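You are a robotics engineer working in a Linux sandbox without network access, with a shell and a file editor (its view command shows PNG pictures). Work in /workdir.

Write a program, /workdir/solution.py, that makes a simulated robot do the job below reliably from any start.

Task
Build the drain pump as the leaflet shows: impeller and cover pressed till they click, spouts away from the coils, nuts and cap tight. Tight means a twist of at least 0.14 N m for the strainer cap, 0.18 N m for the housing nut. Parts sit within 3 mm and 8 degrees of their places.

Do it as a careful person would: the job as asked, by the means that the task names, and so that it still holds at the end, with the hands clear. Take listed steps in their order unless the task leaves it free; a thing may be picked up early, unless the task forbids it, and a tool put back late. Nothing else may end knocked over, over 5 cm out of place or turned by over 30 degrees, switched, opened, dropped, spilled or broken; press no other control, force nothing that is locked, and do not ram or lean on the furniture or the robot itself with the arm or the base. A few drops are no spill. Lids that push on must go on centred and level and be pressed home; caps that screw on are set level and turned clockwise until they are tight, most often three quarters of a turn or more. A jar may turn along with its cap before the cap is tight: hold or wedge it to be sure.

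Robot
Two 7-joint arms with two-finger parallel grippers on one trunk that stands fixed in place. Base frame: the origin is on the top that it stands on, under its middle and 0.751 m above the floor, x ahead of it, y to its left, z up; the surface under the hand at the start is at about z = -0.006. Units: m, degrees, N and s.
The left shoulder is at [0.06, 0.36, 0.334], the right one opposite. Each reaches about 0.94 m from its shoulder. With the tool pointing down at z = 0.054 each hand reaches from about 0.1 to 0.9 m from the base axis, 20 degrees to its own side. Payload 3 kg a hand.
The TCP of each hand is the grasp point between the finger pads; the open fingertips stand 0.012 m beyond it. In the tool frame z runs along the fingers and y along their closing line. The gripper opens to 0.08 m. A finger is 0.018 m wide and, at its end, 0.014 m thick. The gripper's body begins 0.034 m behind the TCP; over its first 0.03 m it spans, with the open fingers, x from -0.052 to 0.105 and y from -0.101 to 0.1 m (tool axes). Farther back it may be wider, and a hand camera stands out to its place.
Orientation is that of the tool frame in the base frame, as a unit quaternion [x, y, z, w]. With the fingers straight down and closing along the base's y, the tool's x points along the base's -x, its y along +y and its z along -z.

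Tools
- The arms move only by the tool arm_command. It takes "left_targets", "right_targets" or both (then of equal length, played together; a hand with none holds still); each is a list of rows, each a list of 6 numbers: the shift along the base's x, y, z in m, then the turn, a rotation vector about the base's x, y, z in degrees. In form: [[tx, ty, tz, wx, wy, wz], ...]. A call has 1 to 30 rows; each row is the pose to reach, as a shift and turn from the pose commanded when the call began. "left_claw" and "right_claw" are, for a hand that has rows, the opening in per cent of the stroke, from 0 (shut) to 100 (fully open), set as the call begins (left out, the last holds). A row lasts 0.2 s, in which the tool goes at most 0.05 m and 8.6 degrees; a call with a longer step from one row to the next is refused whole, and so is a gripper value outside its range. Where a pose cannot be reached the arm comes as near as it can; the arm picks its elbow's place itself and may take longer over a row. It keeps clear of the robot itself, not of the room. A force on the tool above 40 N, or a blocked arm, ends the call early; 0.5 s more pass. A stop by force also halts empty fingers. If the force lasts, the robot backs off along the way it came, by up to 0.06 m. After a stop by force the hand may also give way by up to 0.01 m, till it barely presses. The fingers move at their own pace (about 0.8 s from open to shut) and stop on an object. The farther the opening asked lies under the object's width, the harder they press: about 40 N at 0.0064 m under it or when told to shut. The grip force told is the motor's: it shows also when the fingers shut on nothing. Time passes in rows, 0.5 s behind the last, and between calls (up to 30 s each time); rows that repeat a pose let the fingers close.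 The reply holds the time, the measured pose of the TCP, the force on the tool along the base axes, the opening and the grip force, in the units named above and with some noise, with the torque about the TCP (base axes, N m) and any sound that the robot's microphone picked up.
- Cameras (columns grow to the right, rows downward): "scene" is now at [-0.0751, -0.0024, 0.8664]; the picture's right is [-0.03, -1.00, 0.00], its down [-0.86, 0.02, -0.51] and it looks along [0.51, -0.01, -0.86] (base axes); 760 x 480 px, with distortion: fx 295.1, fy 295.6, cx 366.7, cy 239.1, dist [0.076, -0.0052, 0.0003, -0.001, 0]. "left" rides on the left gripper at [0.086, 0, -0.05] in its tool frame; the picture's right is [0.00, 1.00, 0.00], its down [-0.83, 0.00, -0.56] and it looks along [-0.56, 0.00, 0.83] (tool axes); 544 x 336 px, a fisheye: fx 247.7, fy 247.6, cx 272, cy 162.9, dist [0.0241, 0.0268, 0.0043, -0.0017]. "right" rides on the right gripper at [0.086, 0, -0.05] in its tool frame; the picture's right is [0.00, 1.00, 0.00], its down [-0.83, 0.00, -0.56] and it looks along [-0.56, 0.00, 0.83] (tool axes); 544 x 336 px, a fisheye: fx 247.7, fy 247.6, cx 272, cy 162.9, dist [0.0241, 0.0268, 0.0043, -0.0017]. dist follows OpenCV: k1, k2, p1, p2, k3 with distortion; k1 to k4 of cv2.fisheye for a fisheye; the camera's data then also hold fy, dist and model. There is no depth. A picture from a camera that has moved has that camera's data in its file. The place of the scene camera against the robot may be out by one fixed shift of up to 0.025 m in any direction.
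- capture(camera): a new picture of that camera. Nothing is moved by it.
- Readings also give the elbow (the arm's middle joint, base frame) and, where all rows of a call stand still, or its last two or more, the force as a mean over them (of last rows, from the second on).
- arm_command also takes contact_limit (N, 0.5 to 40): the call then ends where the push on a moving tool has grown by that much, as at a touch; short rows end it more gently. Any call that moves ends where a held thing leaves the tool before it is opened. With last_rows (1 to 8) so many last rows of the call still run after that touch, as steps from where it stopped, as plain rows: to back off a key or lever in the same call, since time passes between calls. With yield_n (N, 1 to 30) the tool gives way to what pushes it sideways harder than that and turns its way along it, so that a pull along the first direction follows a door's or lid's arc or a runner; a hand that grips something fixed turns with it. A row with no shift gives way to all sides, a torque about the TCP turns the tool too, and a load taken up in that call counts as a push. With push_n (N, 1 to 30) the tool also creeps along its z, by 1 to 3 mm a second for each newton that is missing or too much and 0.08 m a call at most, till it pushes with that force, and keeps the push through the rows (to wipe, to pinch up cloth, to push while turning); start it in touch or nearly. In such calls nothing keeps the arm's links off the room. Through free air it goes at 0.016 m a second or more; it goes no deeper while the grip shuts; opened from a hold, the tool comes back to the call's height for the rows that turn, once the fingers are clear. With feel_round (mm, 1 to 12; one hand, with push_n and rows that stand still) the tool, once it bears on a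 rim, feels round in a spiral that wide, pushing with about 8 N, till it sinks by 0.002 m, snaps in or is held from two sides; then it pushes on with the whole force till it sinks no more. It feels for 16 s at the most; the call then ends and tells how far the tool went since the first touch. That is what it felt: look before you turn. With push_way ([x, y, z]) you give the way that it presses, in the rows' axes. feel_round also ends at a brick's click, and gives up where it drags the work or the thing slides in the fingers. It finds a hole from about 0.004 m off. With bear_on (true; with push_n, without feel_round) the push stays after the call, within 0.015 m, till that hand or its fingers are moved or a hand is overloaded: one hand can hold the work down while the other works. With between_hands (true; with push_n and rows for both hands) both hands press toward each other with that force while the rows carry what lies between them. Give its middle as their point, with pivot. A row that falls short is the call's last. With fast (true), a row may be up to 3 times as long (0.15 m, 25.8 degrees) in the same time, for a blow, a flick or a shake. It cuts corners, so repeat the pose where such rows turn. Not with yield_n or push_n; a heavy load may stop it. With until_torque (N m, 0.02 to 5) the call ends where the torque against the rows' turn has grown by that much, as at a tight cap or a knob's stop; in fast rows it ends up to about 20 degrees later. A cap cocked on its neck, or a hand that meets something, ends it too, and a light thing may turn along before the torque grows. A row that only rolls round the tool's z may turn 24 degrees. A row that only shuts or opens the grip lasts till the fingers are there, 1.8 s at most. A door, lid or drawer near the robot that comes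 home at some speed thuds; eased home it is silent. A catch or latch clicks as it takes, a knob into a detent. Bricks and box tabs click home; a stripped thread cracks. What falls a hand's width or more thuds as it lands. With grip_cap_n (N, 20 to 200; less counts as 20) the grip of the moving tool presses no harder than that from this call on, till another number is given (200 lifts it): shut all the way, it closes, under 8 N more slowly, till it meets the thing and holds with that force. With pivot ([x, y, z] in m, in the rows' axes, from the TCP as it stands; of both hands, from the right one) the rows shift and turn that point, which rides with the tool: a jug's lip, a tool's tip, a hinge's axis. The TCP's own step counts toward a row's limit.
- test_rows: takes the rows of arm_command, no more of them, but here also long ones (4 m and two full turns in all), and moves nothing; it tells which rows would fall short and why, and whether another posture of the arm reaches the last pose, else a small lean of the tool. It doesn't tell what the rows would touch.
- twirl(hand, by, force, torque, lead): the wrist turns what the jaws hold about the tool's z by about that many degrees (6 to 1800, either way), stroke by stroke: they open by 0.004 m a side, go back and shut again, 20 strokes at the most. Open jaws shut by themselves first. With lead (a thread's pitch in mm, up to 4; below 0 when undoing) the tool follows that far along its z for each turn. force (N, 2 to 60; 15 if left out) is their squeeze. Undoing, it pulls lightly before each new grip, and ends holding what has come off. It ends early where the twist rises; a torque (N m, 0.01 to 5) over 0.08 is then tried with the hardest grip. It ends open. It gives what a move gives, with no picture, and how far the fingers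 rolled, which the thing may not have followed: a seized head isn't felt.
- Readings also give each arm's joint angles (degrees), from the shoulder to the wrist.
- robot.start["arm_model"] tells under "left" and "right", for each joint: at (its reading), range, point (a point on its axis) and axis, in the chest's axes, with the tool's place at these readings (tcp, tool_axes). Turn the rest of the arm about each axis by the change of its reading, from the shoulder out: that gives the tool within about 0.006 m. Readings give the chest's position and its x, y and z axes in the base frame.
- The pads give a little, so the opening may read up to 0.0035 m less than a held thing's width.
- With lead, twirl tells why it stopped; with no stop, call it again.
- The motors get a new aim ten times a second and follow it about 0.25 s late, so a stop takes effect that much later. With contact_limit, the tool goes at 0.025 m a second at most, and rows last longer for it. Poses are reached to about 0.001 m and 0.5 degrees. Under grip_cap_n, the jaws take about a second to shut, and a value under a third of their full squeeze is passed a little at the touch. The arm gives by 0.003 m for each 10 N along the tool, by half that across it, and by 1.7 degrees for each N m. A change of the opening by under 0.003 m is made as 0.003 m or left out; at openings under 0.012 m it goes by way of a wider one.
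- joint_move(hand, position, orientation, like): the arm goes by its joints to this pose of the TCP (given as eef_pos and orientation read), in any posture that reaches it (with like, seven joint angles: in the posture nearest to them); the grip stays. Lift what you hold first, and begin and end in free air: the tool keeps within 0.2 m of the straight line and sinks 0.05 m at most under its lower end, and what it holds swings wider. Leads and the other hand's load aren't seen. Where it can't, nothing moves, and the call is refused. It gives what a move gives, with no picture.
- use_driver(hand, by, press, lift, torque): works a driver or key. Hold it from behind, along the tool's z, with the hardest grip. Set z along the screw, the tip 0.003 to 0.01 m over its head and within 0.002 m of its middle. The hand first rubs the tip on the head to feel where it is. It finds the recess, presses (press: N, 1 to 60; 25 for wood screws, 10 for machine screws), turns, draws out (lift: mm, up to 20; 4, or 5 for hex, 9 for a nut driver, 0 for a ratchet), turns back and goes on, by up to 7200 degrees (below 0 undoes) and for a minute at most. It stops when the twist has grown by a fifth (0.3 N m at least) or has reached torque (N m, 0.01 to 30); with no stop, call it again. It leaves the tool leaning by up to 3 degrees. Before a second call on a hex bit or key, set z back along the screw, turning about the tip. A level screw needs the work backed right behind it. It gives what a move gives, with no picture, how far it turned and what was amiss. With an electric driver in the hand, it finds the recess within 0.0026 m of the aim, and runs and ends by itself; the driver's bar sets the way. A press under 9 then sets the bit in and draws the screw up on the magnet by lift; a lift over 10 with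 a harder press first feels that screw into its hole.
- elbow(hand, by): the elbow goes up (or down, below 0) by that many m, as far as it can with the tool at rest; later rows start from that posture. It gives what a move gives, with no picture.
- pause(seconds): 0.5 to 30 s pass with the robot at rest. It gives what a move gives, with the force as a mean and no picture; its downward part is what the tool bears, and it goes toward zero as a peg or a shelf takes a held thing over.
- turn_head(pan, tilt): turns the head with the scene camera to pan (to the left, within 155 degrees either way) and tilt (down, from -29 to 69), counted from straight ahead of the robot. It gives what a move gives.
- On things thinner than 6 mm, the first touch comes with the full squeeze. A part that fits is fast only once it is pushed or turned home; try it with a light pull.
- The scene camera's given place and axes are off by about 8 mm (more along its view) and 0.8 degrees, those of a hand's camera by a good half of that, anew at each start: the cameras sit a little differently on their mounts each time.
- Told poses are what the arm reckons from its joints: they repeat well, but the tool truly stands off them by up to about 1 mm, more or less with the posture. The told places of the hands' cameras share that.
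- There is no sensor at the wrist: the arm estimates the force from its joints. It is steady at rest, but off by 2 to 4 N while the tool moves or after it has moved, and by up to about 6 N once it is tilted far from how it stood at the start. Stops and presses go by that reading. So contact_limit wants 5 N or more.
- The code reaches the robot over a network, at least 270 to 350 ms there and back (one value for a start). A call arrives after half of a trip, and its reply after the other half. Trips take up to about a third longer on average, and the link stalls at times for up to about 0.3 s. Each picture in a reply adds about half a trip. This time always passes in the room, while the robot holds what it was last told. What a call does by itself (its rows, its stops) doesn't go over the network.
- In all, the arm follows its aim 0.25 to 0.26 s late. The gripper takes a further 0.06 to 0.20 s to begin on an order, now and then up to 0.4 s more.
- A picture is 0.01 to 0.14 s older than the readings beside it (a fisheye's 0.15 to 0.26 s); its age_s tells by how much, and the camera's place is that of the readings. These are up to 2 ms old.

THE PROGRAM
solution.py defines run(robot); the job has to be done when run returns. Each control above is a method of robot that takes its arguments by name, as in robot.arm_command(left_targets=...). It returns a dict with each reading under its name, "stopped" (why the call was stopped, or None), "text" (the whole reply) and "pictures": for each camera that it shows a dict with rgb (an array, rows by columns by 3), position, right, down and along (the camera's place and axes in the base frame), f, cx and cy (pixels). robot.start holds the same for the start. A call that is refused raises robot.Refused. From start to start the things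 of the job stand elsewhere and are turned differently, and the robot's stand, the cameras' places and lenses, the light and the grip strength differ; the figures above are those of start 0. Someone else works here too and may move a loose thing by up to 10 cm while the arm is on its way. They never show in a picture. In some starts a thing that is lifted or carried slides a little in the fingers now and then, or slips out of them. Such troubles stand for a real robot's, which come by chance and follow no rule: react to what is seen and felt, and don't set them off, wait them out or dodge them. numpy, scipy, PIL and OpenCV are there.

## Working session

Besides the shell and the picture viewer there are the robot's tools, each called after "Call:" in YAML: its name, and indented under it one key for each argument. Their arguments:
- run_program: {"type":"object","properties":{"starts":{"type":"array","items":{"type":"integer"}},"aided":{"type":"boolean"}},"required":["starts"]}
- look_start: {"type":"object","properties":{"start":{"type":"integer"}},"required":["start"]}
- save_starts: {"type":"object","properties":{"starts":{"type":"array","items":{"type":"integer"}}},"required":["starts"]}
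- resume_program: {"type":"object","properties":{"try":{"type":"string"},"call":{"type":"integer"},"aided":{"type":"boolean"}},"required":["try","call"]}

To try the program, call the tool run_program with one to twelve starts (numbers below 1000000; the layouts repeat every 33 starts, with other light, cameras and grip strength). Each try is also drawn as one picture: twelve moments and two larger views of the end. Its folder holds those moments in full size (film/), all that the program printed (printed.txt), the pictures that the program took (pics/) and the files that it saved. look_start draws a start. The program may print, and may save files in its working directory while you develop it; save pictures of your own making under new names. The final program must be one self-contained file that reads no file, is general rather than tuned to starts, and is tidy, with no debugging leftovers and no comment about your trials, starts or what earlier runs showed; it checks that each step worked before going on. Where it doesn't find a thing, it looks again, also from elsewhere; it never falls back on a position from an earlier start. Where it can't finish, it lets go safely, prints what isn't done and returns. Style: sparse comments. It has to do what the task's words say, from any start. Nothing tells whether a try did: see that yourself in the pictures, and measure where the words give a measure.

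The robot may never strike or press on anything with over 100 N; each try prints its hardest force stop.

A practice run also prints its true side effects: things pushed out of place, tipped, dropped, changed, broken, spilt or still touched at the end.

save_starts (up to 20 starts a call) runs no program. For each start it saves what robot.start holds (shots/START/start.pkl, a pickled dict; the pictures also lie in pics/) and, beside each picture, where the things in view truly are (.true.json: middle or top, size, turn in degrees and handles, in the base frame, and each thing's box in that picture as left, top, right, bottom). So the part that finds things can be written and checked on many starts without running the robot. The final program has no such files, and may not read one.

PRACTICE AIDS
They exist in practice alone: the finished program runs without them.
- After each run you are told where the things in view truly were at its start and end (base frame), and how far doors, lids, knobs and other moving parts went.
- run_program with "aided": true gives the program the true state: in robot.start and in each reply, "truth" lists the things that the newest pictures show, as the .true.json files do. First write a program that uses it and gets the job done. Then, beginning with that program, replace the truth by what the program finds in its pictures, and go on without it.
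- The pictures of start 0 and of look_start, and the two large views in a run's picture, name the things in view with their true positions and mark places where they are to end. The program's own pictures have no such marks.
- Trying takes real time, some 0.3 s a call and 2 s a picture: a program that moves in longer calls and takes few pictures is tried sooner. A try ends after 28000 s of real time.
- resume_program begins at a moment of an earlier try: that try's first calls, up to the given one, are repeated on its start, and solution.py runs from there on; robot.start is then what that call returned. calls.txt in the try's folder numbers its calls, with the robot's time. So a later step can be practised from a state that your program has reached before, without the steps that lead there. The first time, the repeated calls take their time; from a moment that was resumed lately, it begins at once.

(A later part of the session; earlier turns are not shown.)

```bash
cd /workdir && awk '/======== housing/{p=1} /DONE housing/{p=0} p' runs/037_start161/log.txt | cut -c1-175 | grep -v "recognise\|{} at\|refine\|see_load" | head -100
```

```text
 246    512s  install ======== housing
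 252    524s    inspect -> True err [0.79 0.53 0.4 ] tilt 0.0/0 yaw 135.5/136.0 [16]
 252    524s    next_move -> left cost 1.7 lean 6 direct [1]
 252    524s    take 
 253    529s      . l 1 [0. 0. 0. 0. 0. 0.] {'left_claw': 77.5} at [ 372.3 -177.2  174.4] F [-1.2, 0.9, 1.5] Tz 0.01 gap 0.0623 0.1 
 256    535s      . l 9 [  0.14  -0.04 -45.     0.     0.    -0.  ] {'contact_limit': 8} at [ 403.8 -197.5   75.1] F [-1.9, 1.4, 2.9] Tz 0.26 gap 0.0623 0.0 
 257    536s      . l 1 [0. 0. 0. 0. 0. 0.] {'left_claw': 0.0} at [ 403.8 -197.4   75.2] F [-1.9, 1.3, 2.8] Tz 0.26 gap 0.0471 39.5 
 259    539s    take -> err [ 0.7   0.32 -0.2 ] tilt 0.1/0 yaw 135.4/135.0 [12]
 259    539s    insert 
 259    539s      hover 
 261    543s        check_load -> err [0.08 0.62 0.5 ] tilt 0.3/0 yaw 5.4/5.0 [3]
 261    543s        follow_pump -> 1 pump err [ 0.54 -1.23  0.54  1.07] [0]
 262    546s      . l 5 [  0.87  -1.65 -20.33   0.03   0.13   0.72] {'contact_limit': 8} at [  0.31  -0.25 166.56] F [-0.9, 1.6, 1.9] Tz 0.08 gap 0.0471 40.4 
 263    546s      check_load -> err [-0.02  0.41  0.35] tilt 0.2/0 yaw 5.9/6.0 [3]
 263    546s      follow_pump -> 1 pump err [ 0.74 -1.04  0.54  1.06] [1]
 264    549s      . l 2 [ 0.19  0.19 -7.99 -0.03 -0.    0.01] {'contact_limit': 8} at [ -0.09  -0.2  158.86] F [-1.5, 2.2, 2.7] Tz 0.12 gap 0.0471 39.7 
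 265    549s      check_load -> err [-0.28  0.42  0.65] tilt 0.2/0 yaw 5.9/6.0 [2]
 265    549s      follow_pump -> 1 pump err [ 0.45 -1.25  0.54  1.09] [0]
 266    551s        . l 1 [-0.31 -0.21 -1.5  -0.    0.01  0.05] {'contact_limit': 6} at [  0.32  -0.04 156.56] F [-0.6, 1.3, 2.6] Tz 0.1 gap 0.0471 40.1 
 267    553s        . l 6 [ 0.   0.  -7.5 -0.  -0.   0. ] {'contact_limit': 6} at [  0.34   0.16 153.86] F [-2.2, 0.8, 2.2] Tz 0.07 gap 0.0471 39.8 stopped in row 5 (left hand
 267    553s      sink -> 18.9 [5]
 268    555s      . l 3 [-0.02 -0.41 12.61  0.01 -0.43  0.3 ] {'contact_limit': 8} at [  0.37  -0.54 166.86] F [-1.1, 1.0, -0.1] Tz -0.18 gap 0.0471 39.7 
 269    555s      check_load -> err [-0.11 -0.33  0.23] tilt 0.2/0 yaw 6.3/6.0 [3]
 269    555s      follow_pump -> 1 pump err [ 0.56 -1.22  0.54  1.11] [1]
 270    557s      . l 2 [ 0.14  0.06 -7.95 -0.01 -0.01  0.05] {'contact_limit': 8} at [  0.23  -0.76 158.96] F [-0.9, 0.8, 2.4] Tz 0.09 gap 0.0471 40.1 
 271    557s      check_load -> err [-0.18 -0.34 -0.14] tilt 0.2/0 yaw 6.3/6.0 [3]
 271    557s      follow_pump -> 1 pump err [ 0.38 -1.41  0.54  0.98] [0]
 272    560s        . l 1 [-0.22 -0.21 -1.53  0.01 -0.02 -0.12] {'contact_limit': 6} at [  0.54  -0.6  157.46] F [-0.1, 0.1, 2.0] Tz 0.09 gap 0.0471 39.9 
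 273    562s        . l 6 [ 0.   0.  -7.5 -0.  -0.  -0. ] {'contact_limit': 6} at [  0.73  -0.72 154.56] F [-0.6, 0.9, 2.8] Tz 0.03 gap 0.0471 39.7 stopped in row 6 (left hand
 273    562s      sink -> 19.6 [6]
 274    563s      . l 3 [-0.5   0.44 11.92 -0.1   0.07 -0.31] {'contact_limit': 8} at [  0.57  -0.3  166.76] F [-2.0, 1.2, 0.7] Tz -0.2 gap 0.0471 39.8 
 275    563s      check_load -> err [-0.35 -0.02  0.47] tilt 0.2/0 yaw 6.2/6.0 [2]
 275    563s      follow_pump -> 1 pump err [ 0.52 -1.22  0.54  1.01] [0]
 276    566s      . l 2 [ 0.19  0.19 -8.01 -0.   -0.02  0.04] {'contact_limit': 8} at [  0.28  -0.67 158.06] F [-1.2, -0.4, 3.0] Tz 0.12 gap 0.0471 39.8 
 277    566s      check_load -> err [-0.3  -0.21 -0.03] tilt 0.2/0 yaw 6.2/6.0 [2]
 277    566s      follow_pump -> 1 pump err [ 0.46 -1.35  0.54  0.98] [0]
 278    568s        . l 1 [-0.04 -0.83 -1.5  -0.01 -0.   -0.02] {'contact_limit': 6} at [  0.25  -0.53 156.66] F [-2.1, 0.0, 2.3] Tz 0.12 gap 0.0471 39.7 
 279    570s        . l 6 [ 0.   0.  -7.5 -0.  -0.   0. ] {'contact_limit': 6} at [  0.78  -0.28 154.16] F [-1.7, 1.5, 2.7] Tz 0.04 gap 0.0471 40.1 stopped in row 5 (left hand
 279    570s      sink -> 19.2 [5]
 280    572s      . l 3 [-0.5  -0.01 12.31  0.02 -0.3  -0.22] {'contact_limit': 8} at [ -0.14  -0.49 166.26] F [-2.5, 2.4, 0.9] Tz -0.21 gap 0.0471 40.1 
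 281    572s      check_load -> err [-0.34 -0.48  0.01] tilt 0.7/0 yaw 5.7/6.0 [2]
 281    572s      follow_pump -> 1 pump err [ 0.62 -1.32  0.54  1.18] [0]
 282    574s      . l 2 [ 0.19  0.04 -8.01  0.01 -0.05  0.26] {'contact_limit': 8} at [ -0.39  -0.39 158.36] F [-1.9, 0.2, 1.2] Tz 0.12 gap 0.0471 39.0 
 283    574s      check_load -> err [-0.43 -0.57  0.3 ] tilt 0.7/0 yaw 5.7/6.0 [3]
 283    574s      follow_pump -> 1 pump err [ 0.47 -1.43  0.54  1.09] [0]
 284    577s        . l 1 [ 0.5   0.66 -1.5   0.    0.05 -0.12] {'contact_limit': 6} at [ -0.23  -0.3  157.16] F [-0.7, -0.3, 2.1] Tz 0.09 gap 0.0471 39.1 
 285    579s        . l 5 [ 0.   0.  -7.5  0.  -0.  -0. ] {'contact_limit': 6} at [ -0.17  -0.71 154.66] F [-0.7, -0.2, 3.8] Tz 0.09 gap 0.0471 40.3 stopped in row 4 (left han
 285    579s      sink -> 19.7 [5]
 286    580s      . l 3 [ 0.46  0.52 11.8   0.33  0.38  0.45] {'contact_limit': 8} at [  0.86   0.49 167.06] F [-2.0, -0.8, -0.3] Tz -0.21 gap 0.0471 40.1 
 287    580s      check_load -> err [ 0.34 -0.35  0.31] tilt 0.4/0 yaw 6.1/6.0 [2]
 287    580s      follow_pump -> 1 pump err [ 0.8  -1.29  0.54  1.21] [0]
 288    583s      . l 2 [ 0.29  0.13 -8.02  0.02 -0.09  0.22] {'contact_limit': 8} at [  0.61   0.38 158.66] F [-0.7, 0.6, 1.6] Tz 0.1 gap 0.0471 39.7 
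 289    583s      check_load -> err [ 0.17 -0.43  0.67] tilt 0.4/0 yaw 6.6/7.0 [3]
 289    583s      follow_pump -> 1 pump err [ 0.54 -1.54  0.54  0.97] [1]
 290    586s        . l 2 [-1.49 -0.42 -1.51 -0.01 -0.01 -0.23] {'contact_limit': 6} at [ -0.3    0.62 156.96] F [-0.7, 0.0, 2.2] Tz 0.09 gap 0.0471 39.6 
 291    587s        . l 5 [ 0.   0.  -7.5  0.  -0.   0. ] {'contact_limit': 6} at [ -0.1    0.6  154.06] F [-0.4, 1.0, 2.1] Tz 0.13 gap 0.0471 40.2 stopped in row 3 (left hand
 291    587s      sink -> 19.1 [4]
 292    588s      . l 3 [ 0.45 -0.81 12.38 -0.4   0.12 -0.06] {'contact_limit': 8} at [ -0.01  -0.41 166.96] F [-0.5, -0.3, 1.0] Tz 0.0 gap 0.0471 39.3 
 293    588s      check_load -> err [-0.25  0.43 -0.28] tilt 0.7/1 yaw 5.9/6.0 [2]
 293    588s      follow_pump -> 1 pump err [ 0.64 -1.19  0.54  1.11] [0]
 294    591s      . l 2 [ 0.1   0.32 -7.99  0.31 -0.19  0.29] {'contact_limit': 8} at [  0.06  -0.67 159.26] F [-1.0, 1.3, 2.3] Tz 0.13 gap 0.0471 39.4 
 295    591s      check_load -> err [-0.42 -0.41  0.03] tilt 0.2/0 yaw 6.4/6.0 [2]
 295    591s      follow_pump -> 1 pump err [ 0.58 -1.27  0.54  1.01] [0]
 296    594s        . l 2 [ 1.17 -0.93 -1.49 -0.02  0.01 -0.07] {'contact_limit': 6} at [  1.1   -1.8  157.56] F [-1.2, 1.3, 2.0] Tz 0.13 gap 0.0471 39.3 
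 297    596s        . l 5 [ 0.   0.  -7.5  0.   0.  -0. ] {'contact_limit': 6} at [  1.37  -2.13 154.66] F [-1.0, 0.7, 4.3] Tz 0.13 gap 0.0471 39.7 stopped in row 5 (left hand
 297    596s      sink -> 19.7 [4]
 298    597s      . l 3 [-1.31  1.75 11.81  0.07  0.12 -0.4 ] {'contact_limit': 8} at [  0.05   0.62 166.66] F [-1.3, -0.5, 1.7] Tz -0.04 gap 0.0471 39.6 
 299    597s      check_load -> err [-0.48 -0.04 -0.3 ] tilt 0.3/0 yaw 5.9/6.0 [2]
 299    597s      follow_pump -> 1 pump err [ 0.57 -1.34  0.54  1.15] [0]
 300    600s      . l 2 [ 0.05 -0.11 -8.08 -0.13  0.08  0.15] {'contact_limit': 8} at [ -0.07   0.3  158.46] F [-1.6, 0.1, 3.8] Tz 0.15 gap 0.0471 40.3 
 301    600s      check_load -> err [-0.33 -0.53  0.4 ] tilt 0.3/0 yaw 5.9/6.0 [2]
 301    600s      follow_pump -> 1 pump err [ 0.28 -1.34  0.54  0.97] [0]
 302    602s        . l 2 [-0.7   1.78 -1.5  -0.03 -0.01 -0.15] {'contact_limit': 6} at [ -0.03   1.81 156.76] F [-1.0, 0.2, 2.8] Tz 0.12 gap 0.0471 39.7 
 303    604s        . l 5 [ 0.   0.  -7.5  0.  -0.   0. ] {'contact_limit': 6} at [  0.09   2.   148.86] F [-0.8, -0.4, 1.2] Tz 0.09 gap 0.0471 39.6 
 304    606s        . l 5 [  0.    0.  -14.5   0.   -0.    0. ] {'contact_limit': 6} at [ -0.02   1.91 143.66] F [-1.6, 0.9, 2.8] Tz 0.02 gap 0.0471 40.3 stopped in row 4 (lef
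 305    610s        . l 2 [0. 0. 0. 0. 0. 0.] {'push_n': 6, 'feel_round': 2} at [ -0.54   1.66 134.66] F [-1.1, 0.8, 1.0] Tz -0.05 gap 0.0471 39.5 stopped in row 2 (left hand)
 306    610s        . l 1 [0. 0. 0. 0. 0. 0.] {'contact_limit': 6} at [ -0.54   1.66 134.56] F [-1.6, 1.2, 2.0] Tz -0.04 gap 0.0471 39.6 
 306    610s      sink -> -0.3 [16]
 306    610s      let_go 
 307    612s        . l 1 [0. 0. 0. 0. 0. 0.] {'left_claw': 71.2} at [ -0.45   1.55 134.56] F [-1.3, 1.0, 1.7] Tz -0.05 gap 0.057 0.0 
 312    619s      follow_pump -> 2 pump err [ 0.08 -0.13  0.54  0.15] [0]
 312    619s    review -> 0.1 err [ 0.23 -0.26  0.41] tilt 0.4/0 yaw 5.4/5.0 TRUE on pump [-0.37  0.65 60.  ] home 60 tilt 0 yaw 0.0 [6]
```

```bash
cd /workdir && wc -l src/*.py && cat src/i_scout.py
```

```text
   98 src/a_geom.py
   96 src/b_kin.py
  157 src/c_shapes.py
   67 src/d_models.py
  211 src/e_vision.py
  141 src/f_search.py
  354 src/g_arm.py
  162 src/h_cell.py
  228 src/i_scout.py
  199 src/j_plan.py
  308 src/k_fit.py
 2021 total
# ---------------------------------------------------------------- keeping track of things

COPPER = (-0.7, 0.8, 0.06)
SURE, LIKELY, SEEN = 0.6, 0.45, 0.36


class Scout:
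    """Finds the things on the table and measures where they are."""

    def __init__(self, cell):
        self.cell, self.mosaic = cell, None

    def explore(self):
        cell = self.cell
        for arm in cell.arms:
            arm.glide(shift(z=max(0.35 - arm.pose[2, 3], 0)) @ arm.pose)
        for arm in sorted(cell.arms, key=lambda arm: arm.posture[0]):
            arm.travel(PARKED)
        for offset in (0, 15, -12):
            views = self.survey(offset)
            self.find_leaflet(views)
            if self.find_pump(views) and all(self.calibrate(arm, views) for arm in self.by_readiness()):
                cell.table = cell.pump.pose[2, 3]
                self.take_stock(views)
                cell.headroom = 0
                return
        raise Trouble("the motor was not found")

    def by_readiness(self):
        return sorted(self.cell.arms, key=lambda arm: arm.parked)

    def survey(self, offset):
        return [view for arm in self.by_readiness() for view in arm.survey(offset)]

    def find_leaflet(self, views):
        mosaic = Mosaic(views, self.cell.table + 6 * MM)
        rise = np.clip(np.gradient(mosaic.tone[..., 0], axis=0), -0.05, 0.05) * (mosaic.points[..., 0] > 0.3)
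        for pose in mosaic.oblongs(rise, np.array([0.004, 0.21]), 0.03, np.arange(-25, 26), 1):
            self.cell.leaflet = Thing(LEAFLET, pose)

    def find_pump(self, views):
        cell, pump = self.cell, self.cell.pump
        others, attitudes = cell.things([pump]), [turn(Z, a) for a in range(0, 360, 6)]
        for spot in Mosaic(views, cell.table + 0.04, others).spots(COPPER, 0.04, 6):
            merit, pose = identify(best_views(views, spot, 1), pump.shape, attitudes, np.r_[spot[:2], cell.table],
                                   shifts(0.04), others)
            if merit > LIKELY:
                pump.pose = placed(turn(Z, heading(pose[:3, 0])), pose[:3, 3])
                return True
        return False

    def calibrate(self, arm, views):
        """Measures, on the motor, where a camera truly sits on its hand."""
        pump, camera = self.cell.pump, arm.camera
        middle, others = apply(pump.pose, MOTOR.middle), self.cell.things([pump])
        views = best_views([view for view in views if view.camera is camera], middle, 4)
        views += arm.look_round(middle, 0.21, 6, turning=1)
        for search in (20, 5):
            mount, pose = camera.mount, pump.pose

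            def scenery(x):
                camera.mount, pump.pose = stepped(mount, x[:6] * POSE_UNITS), stepped(pose, x[6:] * POSE_UNITS)
                return [(view, MOTOR, pump.pose, others) for view in views]

            sights = adjust(scenery, (6, 6, 6, 0.5, 0.5, 0.5, 5, 5, 5, 0.01, 0.01, 3), search)[1]
        if support(sights) < LIKELY:
            camera.mount = camera.told
        return support(sights) >= LIKELY

    def take_stock(self, views):
        """Finds the boards and all loose parts anew."""
        cell = self.cell
        cell.boards = []
        for part in cell.loose:
            part.pose = None
        self.mosaic = Mosaic(views, cell.table + BOARD_HEIGHT, cell.things())
        wood = np.clip(self.mosaic.tone[..., 1], 0, 0.3) * self.mosaic.top
        for pose in self.mosaic.oblongs(wood, HOUSING_BOARD.high[:2], 0.02, np.arange(-90, 90, 3), 3):
            pose[2, 3], near = cell.table, best_views(views, pose[:3, 3], 4)
            merit, pose, shape = best((*refine(near, shape, pose @ turn(Z, a), FLAT_ON_TABLE, cell.things()), shape)
                                      for shape, a in ((HOUSING_BOARD, 0), (ROTOR_BOARD, 0), (ROTOR_BOARD, 180)))
            if merit > LIKELY and len(cell.boards) < 2:
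                cell.boards.append(Thing(shape, pose))
        for part in sorted(cell.loose, key=lambda part: -part.radius / 40 - 3 * abs(part.tone[1])):
            part.pose = next(self.candidates(part, views), None)

    def candidates(self, part, views):
        """Poses at which the views seem to show a part: the clear ones first."""
        cell, doubtful = self.cell, []
        others = cell.things([part])
        mosaic = Mosaic(views, cell.table + 4 * MM + min(part.shape.middle[2], 0.016), others)
        for spot in mosaic.spots(part.tone, part.radius * MM, 12):
            moves = shifts(0.008 + part.shape.reach / 4)
            found = self.recognise(part, best_views(views, spot, 3), np.r_[spot[:2], cell.table], moves, SURE)
            if found[0] > SURE:
                yield found[1]
            elif found[0] > SEEN:
                doubtful.append(found)
        yield from (pose for _, pose in sorted(doubtful, key=lambda found: -found[0])[:3])

    def recognise(self, part, views, spot, moves, enough):
        found, others, body = (0, None), self.cell.things([part]), part.shape.solids[0].pose
        for attitudes in part.attitudes():
            if views and found[0] < enough:
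                merit, pose = identify(views, part.shape, attitudes, spot, moves, others)
                end_for_end = pose @ body @ turn(X, 180) @ inverse(body)
                if part.shape is CAP:
                    pose = best(sweep(views, CAP, way, np.zeros((1, 3)), others) for way in (pose, end_for_end))[1]
                elif tilt(pose) > 45 and merit > SEEN:
                    merit, pose = best([(merit, pose), refine(views, part.shape, end_for_end, LOOSE, others)])
                if self.credible(part, apply(pose, part.shape.middle)):
                    found = best([found, (merit - 0.02 * (tilt(pose) > 45), pose)])
        return found

    def credible(self, part, point):
        """A part is not within the robot, and hardly where it has twice seemed to be but could not be taken."""
        gaps = [thing.shape.distance(apply(inverse(thing.pose), point)) for thing in self.cell.body]
        return min(gaps) > 0 and sum(norm(point - spot) < 0.025 for spot in part.dead_ends) < 2

    def look_at(self, point, distance, count, side=None):
        """Views of a point, if need be from a given side, by the arm that is best placed for it."""
        def awkwardness(arm):
            return abs(norm((point - arm.chain.shoulder)[:2]) - 0.4) + 0.3 * arm.parked

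        views = []
        for arm in sorted(self.cell.arms, key=awkwardness):
            if len(views) < min(count, 2):
                views += arm.look_round(point, distance, count, side=side)
        return views

    def inspect(self, part, pose):
        """Looks closely at where a part should be; if it is there, measures its pose."""
        part.pose, middle = pose, apply(pose, part.shape.middle)
        foot = max(apply(pose, part.shape.points)[:, 2].min() - BOARD_HEIGHT, self.cell.table)
        views = self.look_at(middle, 0.15 + 0.6 * part.shape.reach, 3)
        merit, pose = self.recognise(part, views, np.r_[middle[:2], foot], shifts(0.012), 0.7)
        part.pose = None
        if merit > LIKELY:
            part.pose = pose
            part.pose = self.settled(part, self.hollow_down(pose, views) if part.shape is COVER else pose)
        return part.pose is not None

    def hollow_down(self, pose, views):
        """The cover's pose, rolled so that its foot is the one long face that is open."""
        about = shift(*COVER.middle)
        rolls = sorted((pose @ about @ turn(X, a) @ inverse(about) for a in range(0, 360, 90)), key=tilt)
        inner = np.mgrid[-5:6:2, -2:3:2, :1].reshape(3, -1).T * MM
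        frame = np.mgrid[-11:12:22, -4:5:2, :1].reshape(3, -1).T * MM
        for roll in rolls[:0:-1]:
            def frontal(view):
                return unit(roll[:3, 3] - view.pose[:3, 3]) @ roll[:3, 2]

            if max(map(frontal, views)) < SIDE_ON:
                views = views + self.look_at(roll[:3, 3], 0.17, 1, side=-roll[:3, 2])
            view = max(views, key=frontal)
            seen = refine([view], COVER, roll, (1, 1, 1, 0.01, 0.01, 0.01), search=3)[1]
            within, around = (sample(view.image, view.pixels(apply(seen, points))).mean() for points in (inner, frame))
            if frontal(view) > 0.3 and within < 0.8 * around:
                return roll
        return rolls[0]

    def settled(self, part, pose):
        """A measured pose, levelled if the part stands on even ground, and freed of a round part's spin."""
        middle, axis = apply(pose, part.shape.middle), pose[:3, 2]
        if not part.topples and axis[2] < 0:
            axis = -axis
        if angle(axis, Z) < (2 if self.level_under(part.shape, pose) is None else 7):
            axis = Z
        if part.period:
            pose = swing(pose[:3, 2], axis) @ pose
        else:
            pose = turn(Z, heading(axis)) @ turn(Y, angle(axis, Z))
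        return placed(pose, middle) @ shift(*-part.shape.middle)

    def level_under(self, shape, pose, margin=0.0):
        """The height of the ground under a shape, or None if an edge runs under it."""
        points = apply(pose, shape.points)
        for flat, place in self.cell.things():
            if is_flat(flat.corners[0]):
                local = apply(inverse(place), points)
                outside = np.maximum(local - flat.high, flat.low - local)[:, :2].max(1)
                if outside.min() < margin:
                    return apply(place, flat.corners[0])[:, 2].max() if outside.max() < -margin else None
        return self.cell.table

    def locate(self, part):
        """Measures a part where it was last seen, or else looks round there, or else all over the table."""
        last = part.pose
        if last is not None:
            if self.inspect(part, last):
                return
            views = self.look_at(np.r_[last[:2, 3], self.cell.table], 0.33, 3)
            if any(self.inspect(part, pose) for pose in self.candidates(part, views)):
                return
        for offset in (8, -8):
            views = self.survey(offset)
            self.track_pump(best_views(views, self.cell.pump.pose[:3, 3], 3))
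            self.take_stock(views)
            rivals = {other: other.pose for other in self.cell.loose if other.radius < 20 and other is not part}
            for other in rivals:
                other.pose = None
            poses = [part.pose] * (part.pose is not None) + list(self.candidates(part, views))
            for other, pose in rivals.items():
                other.pose = pose
            if any(self.inspect(part, pose) for pose in poses):
                return
        part.dead_ends.clear()
        raise Trouble("it was not found")

    def follow_pump(self, views):
        pump = self.cell.pump
        merit, pose = refine(views, pump.shape, pump.pose, FLAT_ON_TABLE, self.cell.things([pump]), 8)
        if merit > SEEN:
            pump.pose = pose
        return merit > SEEN

    def track_pump(self, views):
        """Measures the pump in some views, and searches for it if it is not where it was."""
        cell, pump = self.cell, self.cell.pump
        for _ in range(3):
            if self.follow_pump(views):
                return
            if self.find_pump(self.look_at(pump.pose[:3, 3], 0.38, 3)) or self.find_pump(self.survey(0)):
                pump.pose[2, 3] = cell.table
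            views = self.look_at(apply(pump.pose, pump.shape.middle), 0.24, 2)
        raise Trouble("the pump was not found")
```

```bash
cd /workdir && cat src/k_fit.py
```

```text
# ---------------------------------------------------------------- assembling

TOUCH = 6
STOP_TWIST = 0.3
IN_HAND, LOOSE_IN_HAND = (2, 0.5, 2, 0.7, 3, 0.7), (3, 1.5, 3, 2, 4, 3)


class Fitter:
    """Puts the parts on the motor, one after the other."""

    def __init__(self, robot):
        self.cell = Cell(robot)
        self.scout = Scout(self.cell)

    def install(self, part):
        cell = self.cell
        cell.caution, cell.clicked = 0.0, False
        for attempt in range(14):
            cell.setbacks = min(attempt, 3)
            try:
                if self.height(part) is None or self.review(part) is None:
                    self.insert(self.fetch(part), part)
                    if self.review(part) is None:
                        raise Trouble("it does not sit in its place")
                self.fasten(part)
                break
            except Trouble as trouble:
                print(f"{part.name}: {trouble}")
                self.recover()
        else:
            raise Trouble(f"the {part.name} could not be fitted")
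        yaw = 0 if part.keyed else heading((inverse(cell.pump.pose) @ part.pose)[:3, 0])
        cell.pump.shape = cell.pump.shape.joined(part.shape, part.seat @ turn(Z, yaw))
        cell.loose.remove(part)
        cell.fitted.append(part)

    def fetch(self, part):
        """Returns an arm that holds the part in a way fit for the pump."""
        for _ in range(5):
            self.scout.locate(part)
            pick, goals = Planner(self.scout, part).next_move()
            self.take(part, pick)
            if goals is None:
                return pick.arm
            self.set_down(pick.arm, goals)
        raise Trouble("it could not be brought into reach")

    def take(self, part, pick):
        arm, others = pick.arm, self.cell.things([part])
        arm.grip(pick.opening)
        arm.travel(pick.posture)
        above = arm.aim
        merit, pose = refine([arm.look()], part.shape, part.pose, (2, 2, 0.01, 0.01, 0.01, 0.01), others, 4)
        if merit < SEEN or norm(difference(pose, part.pose)[:3]) > 3 * MM:
            raise Trouble("it is no longer where it was")
        if arm.glide(pose @ pick.grasp, 0.005, contact_limit=TOUCH + 2)["stopped"]:
            raise Trouble("the hand met something on its way to it")
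        arm.grip(0)
        held, free = inverse(pick.grasp), [2] if part.shape is SEAL else [0, 2]
        held[free, 3] = (inverse(arm.pose) @ pose)[free, 3]
        view = arm.look()
        ways = [turn(Z, twist) @ held for twist in ((0, -7, 7, -14, 14) if tilt(pose) > 45 else (0,))]
        held = next((way for way in ways if refine([view], part.shape, view.tool @ way, [1] * 6, others, 3)[0] > SEEN),
                    None)
        if held is None or abs(arm.gap - pick.width) > 4.5 * MM:
            raise Trouble("the fingers did not close on it properly")
        arm.load, part.pose = Load(part, held, pick.width, held, pose), None
        merit, seen = self.see_load(arm, view, held, 3)
        if merit > LIKELY:
            arm.load.seen = seen
        if arm.glide(above, 0.01)["stopped"]:
            raise Trouble("lifting it was stopped")

    def see_load(self, arm, view, held, search):
        part, others = arm.load.part, self.cell.things()
        step, sights = adjust(lambda x: [(view, part.shape, view.tool @ stepped(held, x * POSE_UNITS), others)],
                              LOOSE_IN_HAND if part.by_eye else IN_HAND, search)
        return support(sights), stepped(held, step * POSE_UNITS)

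    def check_load(self, arm):
        """Follows a part that has slid in the fingers; returns the view."""
        load, shape, view = arm.load, arm.load.part.shape, arm.look()
        slid = inverse(view.tool) @ climb([view], shape, view.tool @ load.seen, self.cell.things())
        slid = stepped(load.seen, difference(load.seen, slid) * (1, 0, 1, 0, 1, load.part.by_eye))
        starts = [(load.seen, 0), (slid, 0)] + [(turn(Y, lean) @ load.seen, 14) for lean in (0, -8, 8)]
        fits = [self.see_load(arm, view, *start) for start in starts]
        merit, seen = best([(fits[0][0] + 0.12, fits[0][1])] + fits[1:])
        if merit < SEEN or not arm.holds():
            raise Trouble("it does not sit in the fingers as it did")
        before, now = (view.pixels(apply(view.tool @ pose, shape.points)) for pose in (load.seen, seen))
        if load.part.by_eye:
            load.pose = load.seen = seen
        elif norm(now - before).mean() > 1:
            load.pose, load.seen = seen @ inverse(load.seen) @ load.pose, seen
        return view

    def hover(self, arm, goals, ground):
        """Brings the load above the best of some goals on a thing; returns that goal's pose on the thing."""
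        load, first = arm.load, ground.pose
        for _ in range(4):
            before = ground.pose
            moved = [dataclasses.replace(goal, pose=before @ inverse(first) @ goal.pose) for goal in goals]
            _, posture, goal = Planner(self.scout, load.part).delivery(arm, inverse(load.pose), load.width, moved,
                                                                       arm.posture)
            if posture is None:
                raise Trouble("its place is out of reach with this grasp")
            arm.travel(posture)
            view, place = self.check_load(arm), inverse(before) @ goal.pose
            if ground is self.cell.pump:
                self.scout.track_pump([view])
            error = difference(arm.pose, shift(z=goal.rise) @ ground.pose @ place @ inverse(load.pose))
            if norm(error[:3]) < 6 * MM and norm(error[3:]) < 5:
                return place
        raise Trouble("it could not be lined up")

    def let_go(self, arm, rise):
        part = arm.load.part
        part.pose, opening, arm.load = arm.pose @ arm.load.pose, arm.load.width + RELEASE_BY, None
        arm.grip(opening)
        arm.glide(shift(z=rise) @ arm.aim, 0.01)

    def set_down(self, arm, goals):
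        place = self.hover(arm, goals, Thing(None, np.eye(4)))
        tool = place @ inverse(arm.load.pose)
        if not arm.glide(shift(z=5 * MM) @ tool, 0.005, contact_limit=TOUCH)["stopped"]:
            arm.glide(shift(z=-MM) @ tool, 0.002, contact_limit=TOUCH)
        self.let_go(arm, APPROACH)

    def insert(self, arm, part):
        """Lowers the part into its place; where it catches, lifts it, looks and tries a little to one side."""
        pump, depth = self.cell.pump, (part.entry - part.release) * MM
        seat = self.hover(arm, Planner(self.scout, part).seats(), pump)
        part.place = min(part.places, key=lambda place: norm(seat[:2, 3] / MM - place))
        for attempt, aside in enumerate(np.array([0, 0, 0.7, 1, 1.2, 1.5, 1.8]) * MM):
            for above in (0.012, 0.004):
                tool = shift(z=depth + above) @ pump.pose @ seat @ inverse(arm.load.pose)
                if arm.glide(tool, 0.005, contact_limit=TOUCH + 2)["stopped"]:
                    raise Trouble("it was stopped above its place")
                if part.by_eye or attempt and above < 0.01:
                    self.scout.follow_pump([self.check_load(arm)])
            tool = shift(*aside * turn(Z, 137 * attempt)[:3, 0]) @ pump.pose @ seat @ inverse(arm.load.pose)
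            short = self.sink(arm, tool, depth)
            if short < (4 * MM if attempt < 3 else depth / 2):
                return self.let_go(arm, depth + HOVER)
        raise Trouble("it did not go into its place")

    def sink(self, arm, tool, depth):
        """Lowers the load to a tool pose, feeling for the way where it is stopped; returns how far it stays above."""
        for height, stride in ((depth + 2.5 * MM, 2 * MM), (max(depth - 5 * MM, 0), 1.5 * MM), (0, 3 * MM)):
            if arm.glide(shift(z=height) @ tool, stride, contact_limit=TOUCH)["stopped"] or not height:
                break
        for feeling in (True, True, False):
            short = arm.pose[2, 3] - tool[2, 3]
            if not arm.holds():
                raise Trouble("it slipped out of the fingers")
            if not feeling or short < 2.5 * MM or arm.load.part.by_eye and short > depth - 6 * MM:
                return short
            arm.rows(np.zeros((2, 6)), push_n=TOUCH, push_way=[0, 0, -1], feel_round=2)
            arm.glide(shift(z=min(tool[2, 3] - arm.pose[2, 3], 0)) @ arm.pose, 3 * MM, contact_limit=TOUCH)

    def height(self, part):
        """How many mm the part's rim stands above its home, or None if the part has not gone into its place."""
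        if part.pose is None:
            return None
        pose = inverse(self.cell.pump.pose @ part.seat) @ part.pose
        off = (apply(pose, part.shape.middle) - part.shape.middle) / MM
        askew = max(tilt(pose), abs(wrap(heading(pose[:3, 0]), part.period)) if part.keyed else 0)
        if norm(off[:2]) > 9 if part.shape is SEAL else norm(off[:2]) > 4 or askew > 12:
            return None
        return off[2] + part.radius * np.radians(tilt(pose)) if part.home + off[2] < part.release + 5 else None

    def review(self, part, arm=None):
        """Measures the pump and the part on it, and returns the part's height."""
        cell = self.cell
        part.pose = cell.pump.pose @ part.seat if self.height(part) is None else part.pose
        views = (arm.look_round if arm else self.scout.look_at)(apply(part.pose, part.shape.high * Z), 0.17, 2)
        if not views:
            raise Trouble("it cannot be seen")
        self.scout.track_pump(views)
        home, others = cell.pump.pose @ part.seat, cell.things([part])
        attitudes = [home @ turn(Z, spin) for spin in range(0, 1 if part.keyed else part.period or 1, 10)]
        pose = best(sweep(views, part.shape, attitude, shifts(2 * MM, np.arange(-2, 12) * MM), others)
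                    for attitude in attitudes)[1]
        merit, pose = refine(views, part.shape, pose, (2, 2, 2, 3, 3, 3), others)
        if merit < SURE:
            attitudes += [turn(Z, a) @ turn(Y, 30) for a in range(0, 360, 20) if part.shape is SEAL]
            astray = identify(views, part.shape, attitudes, apply(home, part.shape.middle * (1, 1, 0)),
                              shifts(0.014, np.arange(0, part.entry - part.home + 3, 2) * MM), others)
            merit, pose = best([(merit, pose), (astray[0] - 0.05, astray[1])])
        part.pose = pose if merit > SEEN else home
        return self.height(part) if merit > SEEN else None

    def fasten(self, part):
        """Presses, screws or nudges the part home, and checks that it is."""
        if part.twist:
            self.screw(part)
        elif part.clicks:
            self.press(part, (14, 22, 28))
        elif self.height(part) < part.snug:
            return
        elif part.shape is SEAL:
            if tilt(part.pose) > 15:
                self.nudge(part)
                self.review(part)
            self.nudge(part)
        else:
            self.press(part, (14,))
        height = self.review(part)
        if height is None or height > part.slack:
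            raise Trouble("it is not home")
        if part.clicks and not self.cell.clicked:
            raise Trouble("it has not clicked")

    def press(self, part, forces):
        """Presses on the part's top, harder and harder till it clicks."""
        top = apply(part.pose, part.shape.high * Z)
        arm, posture, pose = Planner(self.scout, part).push(top, part.push_gap * MM)
        arm.grip(part.push_gap * MM)
        arm.travel(posture)
        above = arm.aim
        if arm.glide(shift(z=4 * MM) @ pose, 0.005, contact_limit=TOUCH + 2)["stopped"]:
            raise Trouble("the fingers met something above it")
        for force in forces:
            arm.glide(shift(z=-0.018) @ pose, 0.8 * MM, contact_limit=force)
            arm.glide(shift(z=2 * MM) @ pose, 0.005)
            if self.cell.clicked:
                break
        arm.glide(above, 0.01)

    def nudge(self, part):
        """Shoves a ring that has caught on the way down to and fro between the open fingers, so that it drops."""
        play, seat = 9 * MM, (self.cell.pump.pose @ part.seat)[:3, 3]
        point = np.r_[seat[:2], max(footing(part.shape, part.pose)[2], seat[2]) + 2.5 * MM]
        low_side, gap = part.pose[:3, 2] + (part.pose[:3, 3] - seat) / 0.03, 2 * (part.radius * MM + play)
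        arm, posture, pose = Planner(self.scout, part).push(point, gap, low_side)
        arm.grip(gap)
        arm.travel(posture)
        above, inward = arm.aim, -np.sign(pose[:3, 1] @ low_side)
        if not arm.glide(pose, 0.004, contact_limit=TOUCH)["stopped"]:
            for shove in (play + (0.7 + tilt(part.pose) / 10) * MM, -play - 0.7 * MM, 0):
                arm.glide(pose @ shift(y=inward * shove), 0.002, contact_limit=TOUCH + 2)
        arm.glide(above, 0.01)

    def screw(self, part):
        """Turns the part clockwise, stroke by stroke, till the twist stops stroke after stroke."""
        cell, opening = self.cell, part.grips[0][1] * MM + RELEASE_BY
        point = np.r_[part.place, part.home + 27] * MM
        arm = Planner(self.scout, part).stroke(apply(cell.pump.pose, point), opening)[0]
        if arm.parked:
            self.review(part, arm)
        arm, posture, stroke = Planner(self.scout, part).stroke(apply(cell.pump.pose, point), opening)
        arm.grip(opening)
        arm.travel(posture)
        above = arm.aim
        start = placed(above, apply(cell.pump.pose, point))
        for height in (0.008, 0):
            if arm.glide(shift(z=height) @ start, 0.005, contact_limit=TOUCH)["stopped"]:
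                raise Trouble("the fingers did not get round it")
        most, stops, stiff = 20 if tilt(start) > 179 else 8, [], False
        for _ in range(int(360 * (9 / part.pitch + 1) / stroke) + 20):
            turning, pace = (15, 2.5) if stiff else (stroke, min(150 / part.radius, most))
            step = np.array([0, 0, -part.pitch * MM * turning / 360, 0, 0, -turning])
            reply = arm.rows(np.outer(np.linspace(0, 1, int(turning / pace) + 2), step), 0, until_torque=STOP_TWIST)
            if arm.gap < opening - 0.015:
                raise Trouble("it is not between the fingers")
            twist, turned = arm.reading("ft_torque")[2], wrap(heading(arm.aim[:3, 1]) - heading(start[:3, 1]))
            rolls = [stepped(start, np.r_[np.zeros(5), a]) for a in np.linspace(turned, 0, int(abs(turned) / most) + 2)]
            arm.rows([np.zeros(6)] + [difference(arm.aim, pose) for pose in rolls], opening)
            stops.append("torque" in (reply["stopped"] or ""))
            stiff = stops[-1] or twist - arm.reading("ft_torque")[2] > part.twist + 0.1
            if sum(stops[-5:]) == 4:
                arm.glide(above, 0.01)
                return
        raise Trouble("it did not get tight")

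    def recover(self):
        """Frees the hands after a step went wrong: what they still hold is set down."""
        for arm in self.cell.arms:
            with contextlib.suppress(Trouble):
                if arm.load and not arm.holds():
                    part, pose = arm.load.part, arm.pose @ arm.load.pose
                    part.pose, arm.load = placed(pose, np.r_[pose[:2, 3], self.cell.table]), None
                if not arm.load and arm.reading("gripper_force") > 5:
                    arm.grip(arm.gap + RELEASE_BY)
                arm.back_off()
                if arm.load:
                    self.unload(arm)

    def unload(self, arm):
        load, planner = arm.load, Planner(self.scout, arm.load.part)
        spots = planner.clearings(5)
        for goals in (*map(planner.standing, spots), [Goal(load.origin)], *map(planner.lying, spots)):
            if planner.delivery(arm, inverse(load.pose), load.width, goals, arm.posture)[1] is not None:
                return self.set_down(arm, goals)


def run(robot):
    fitter = Fitter(robot)
    cell = fitter.cell
    try:
        fitter.scout.explore()
        for part in list(cell.loose):
            fitter.install(part)
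    except Trouble as trouble:
        print(f"Stopped: {trouble}. Not done: {', '.join(part.name for part in cell.loose)}.")
    for arm in cell.arms:
        with contextlib.suppress(Trouble):
            arm.travel(PARKED)
```

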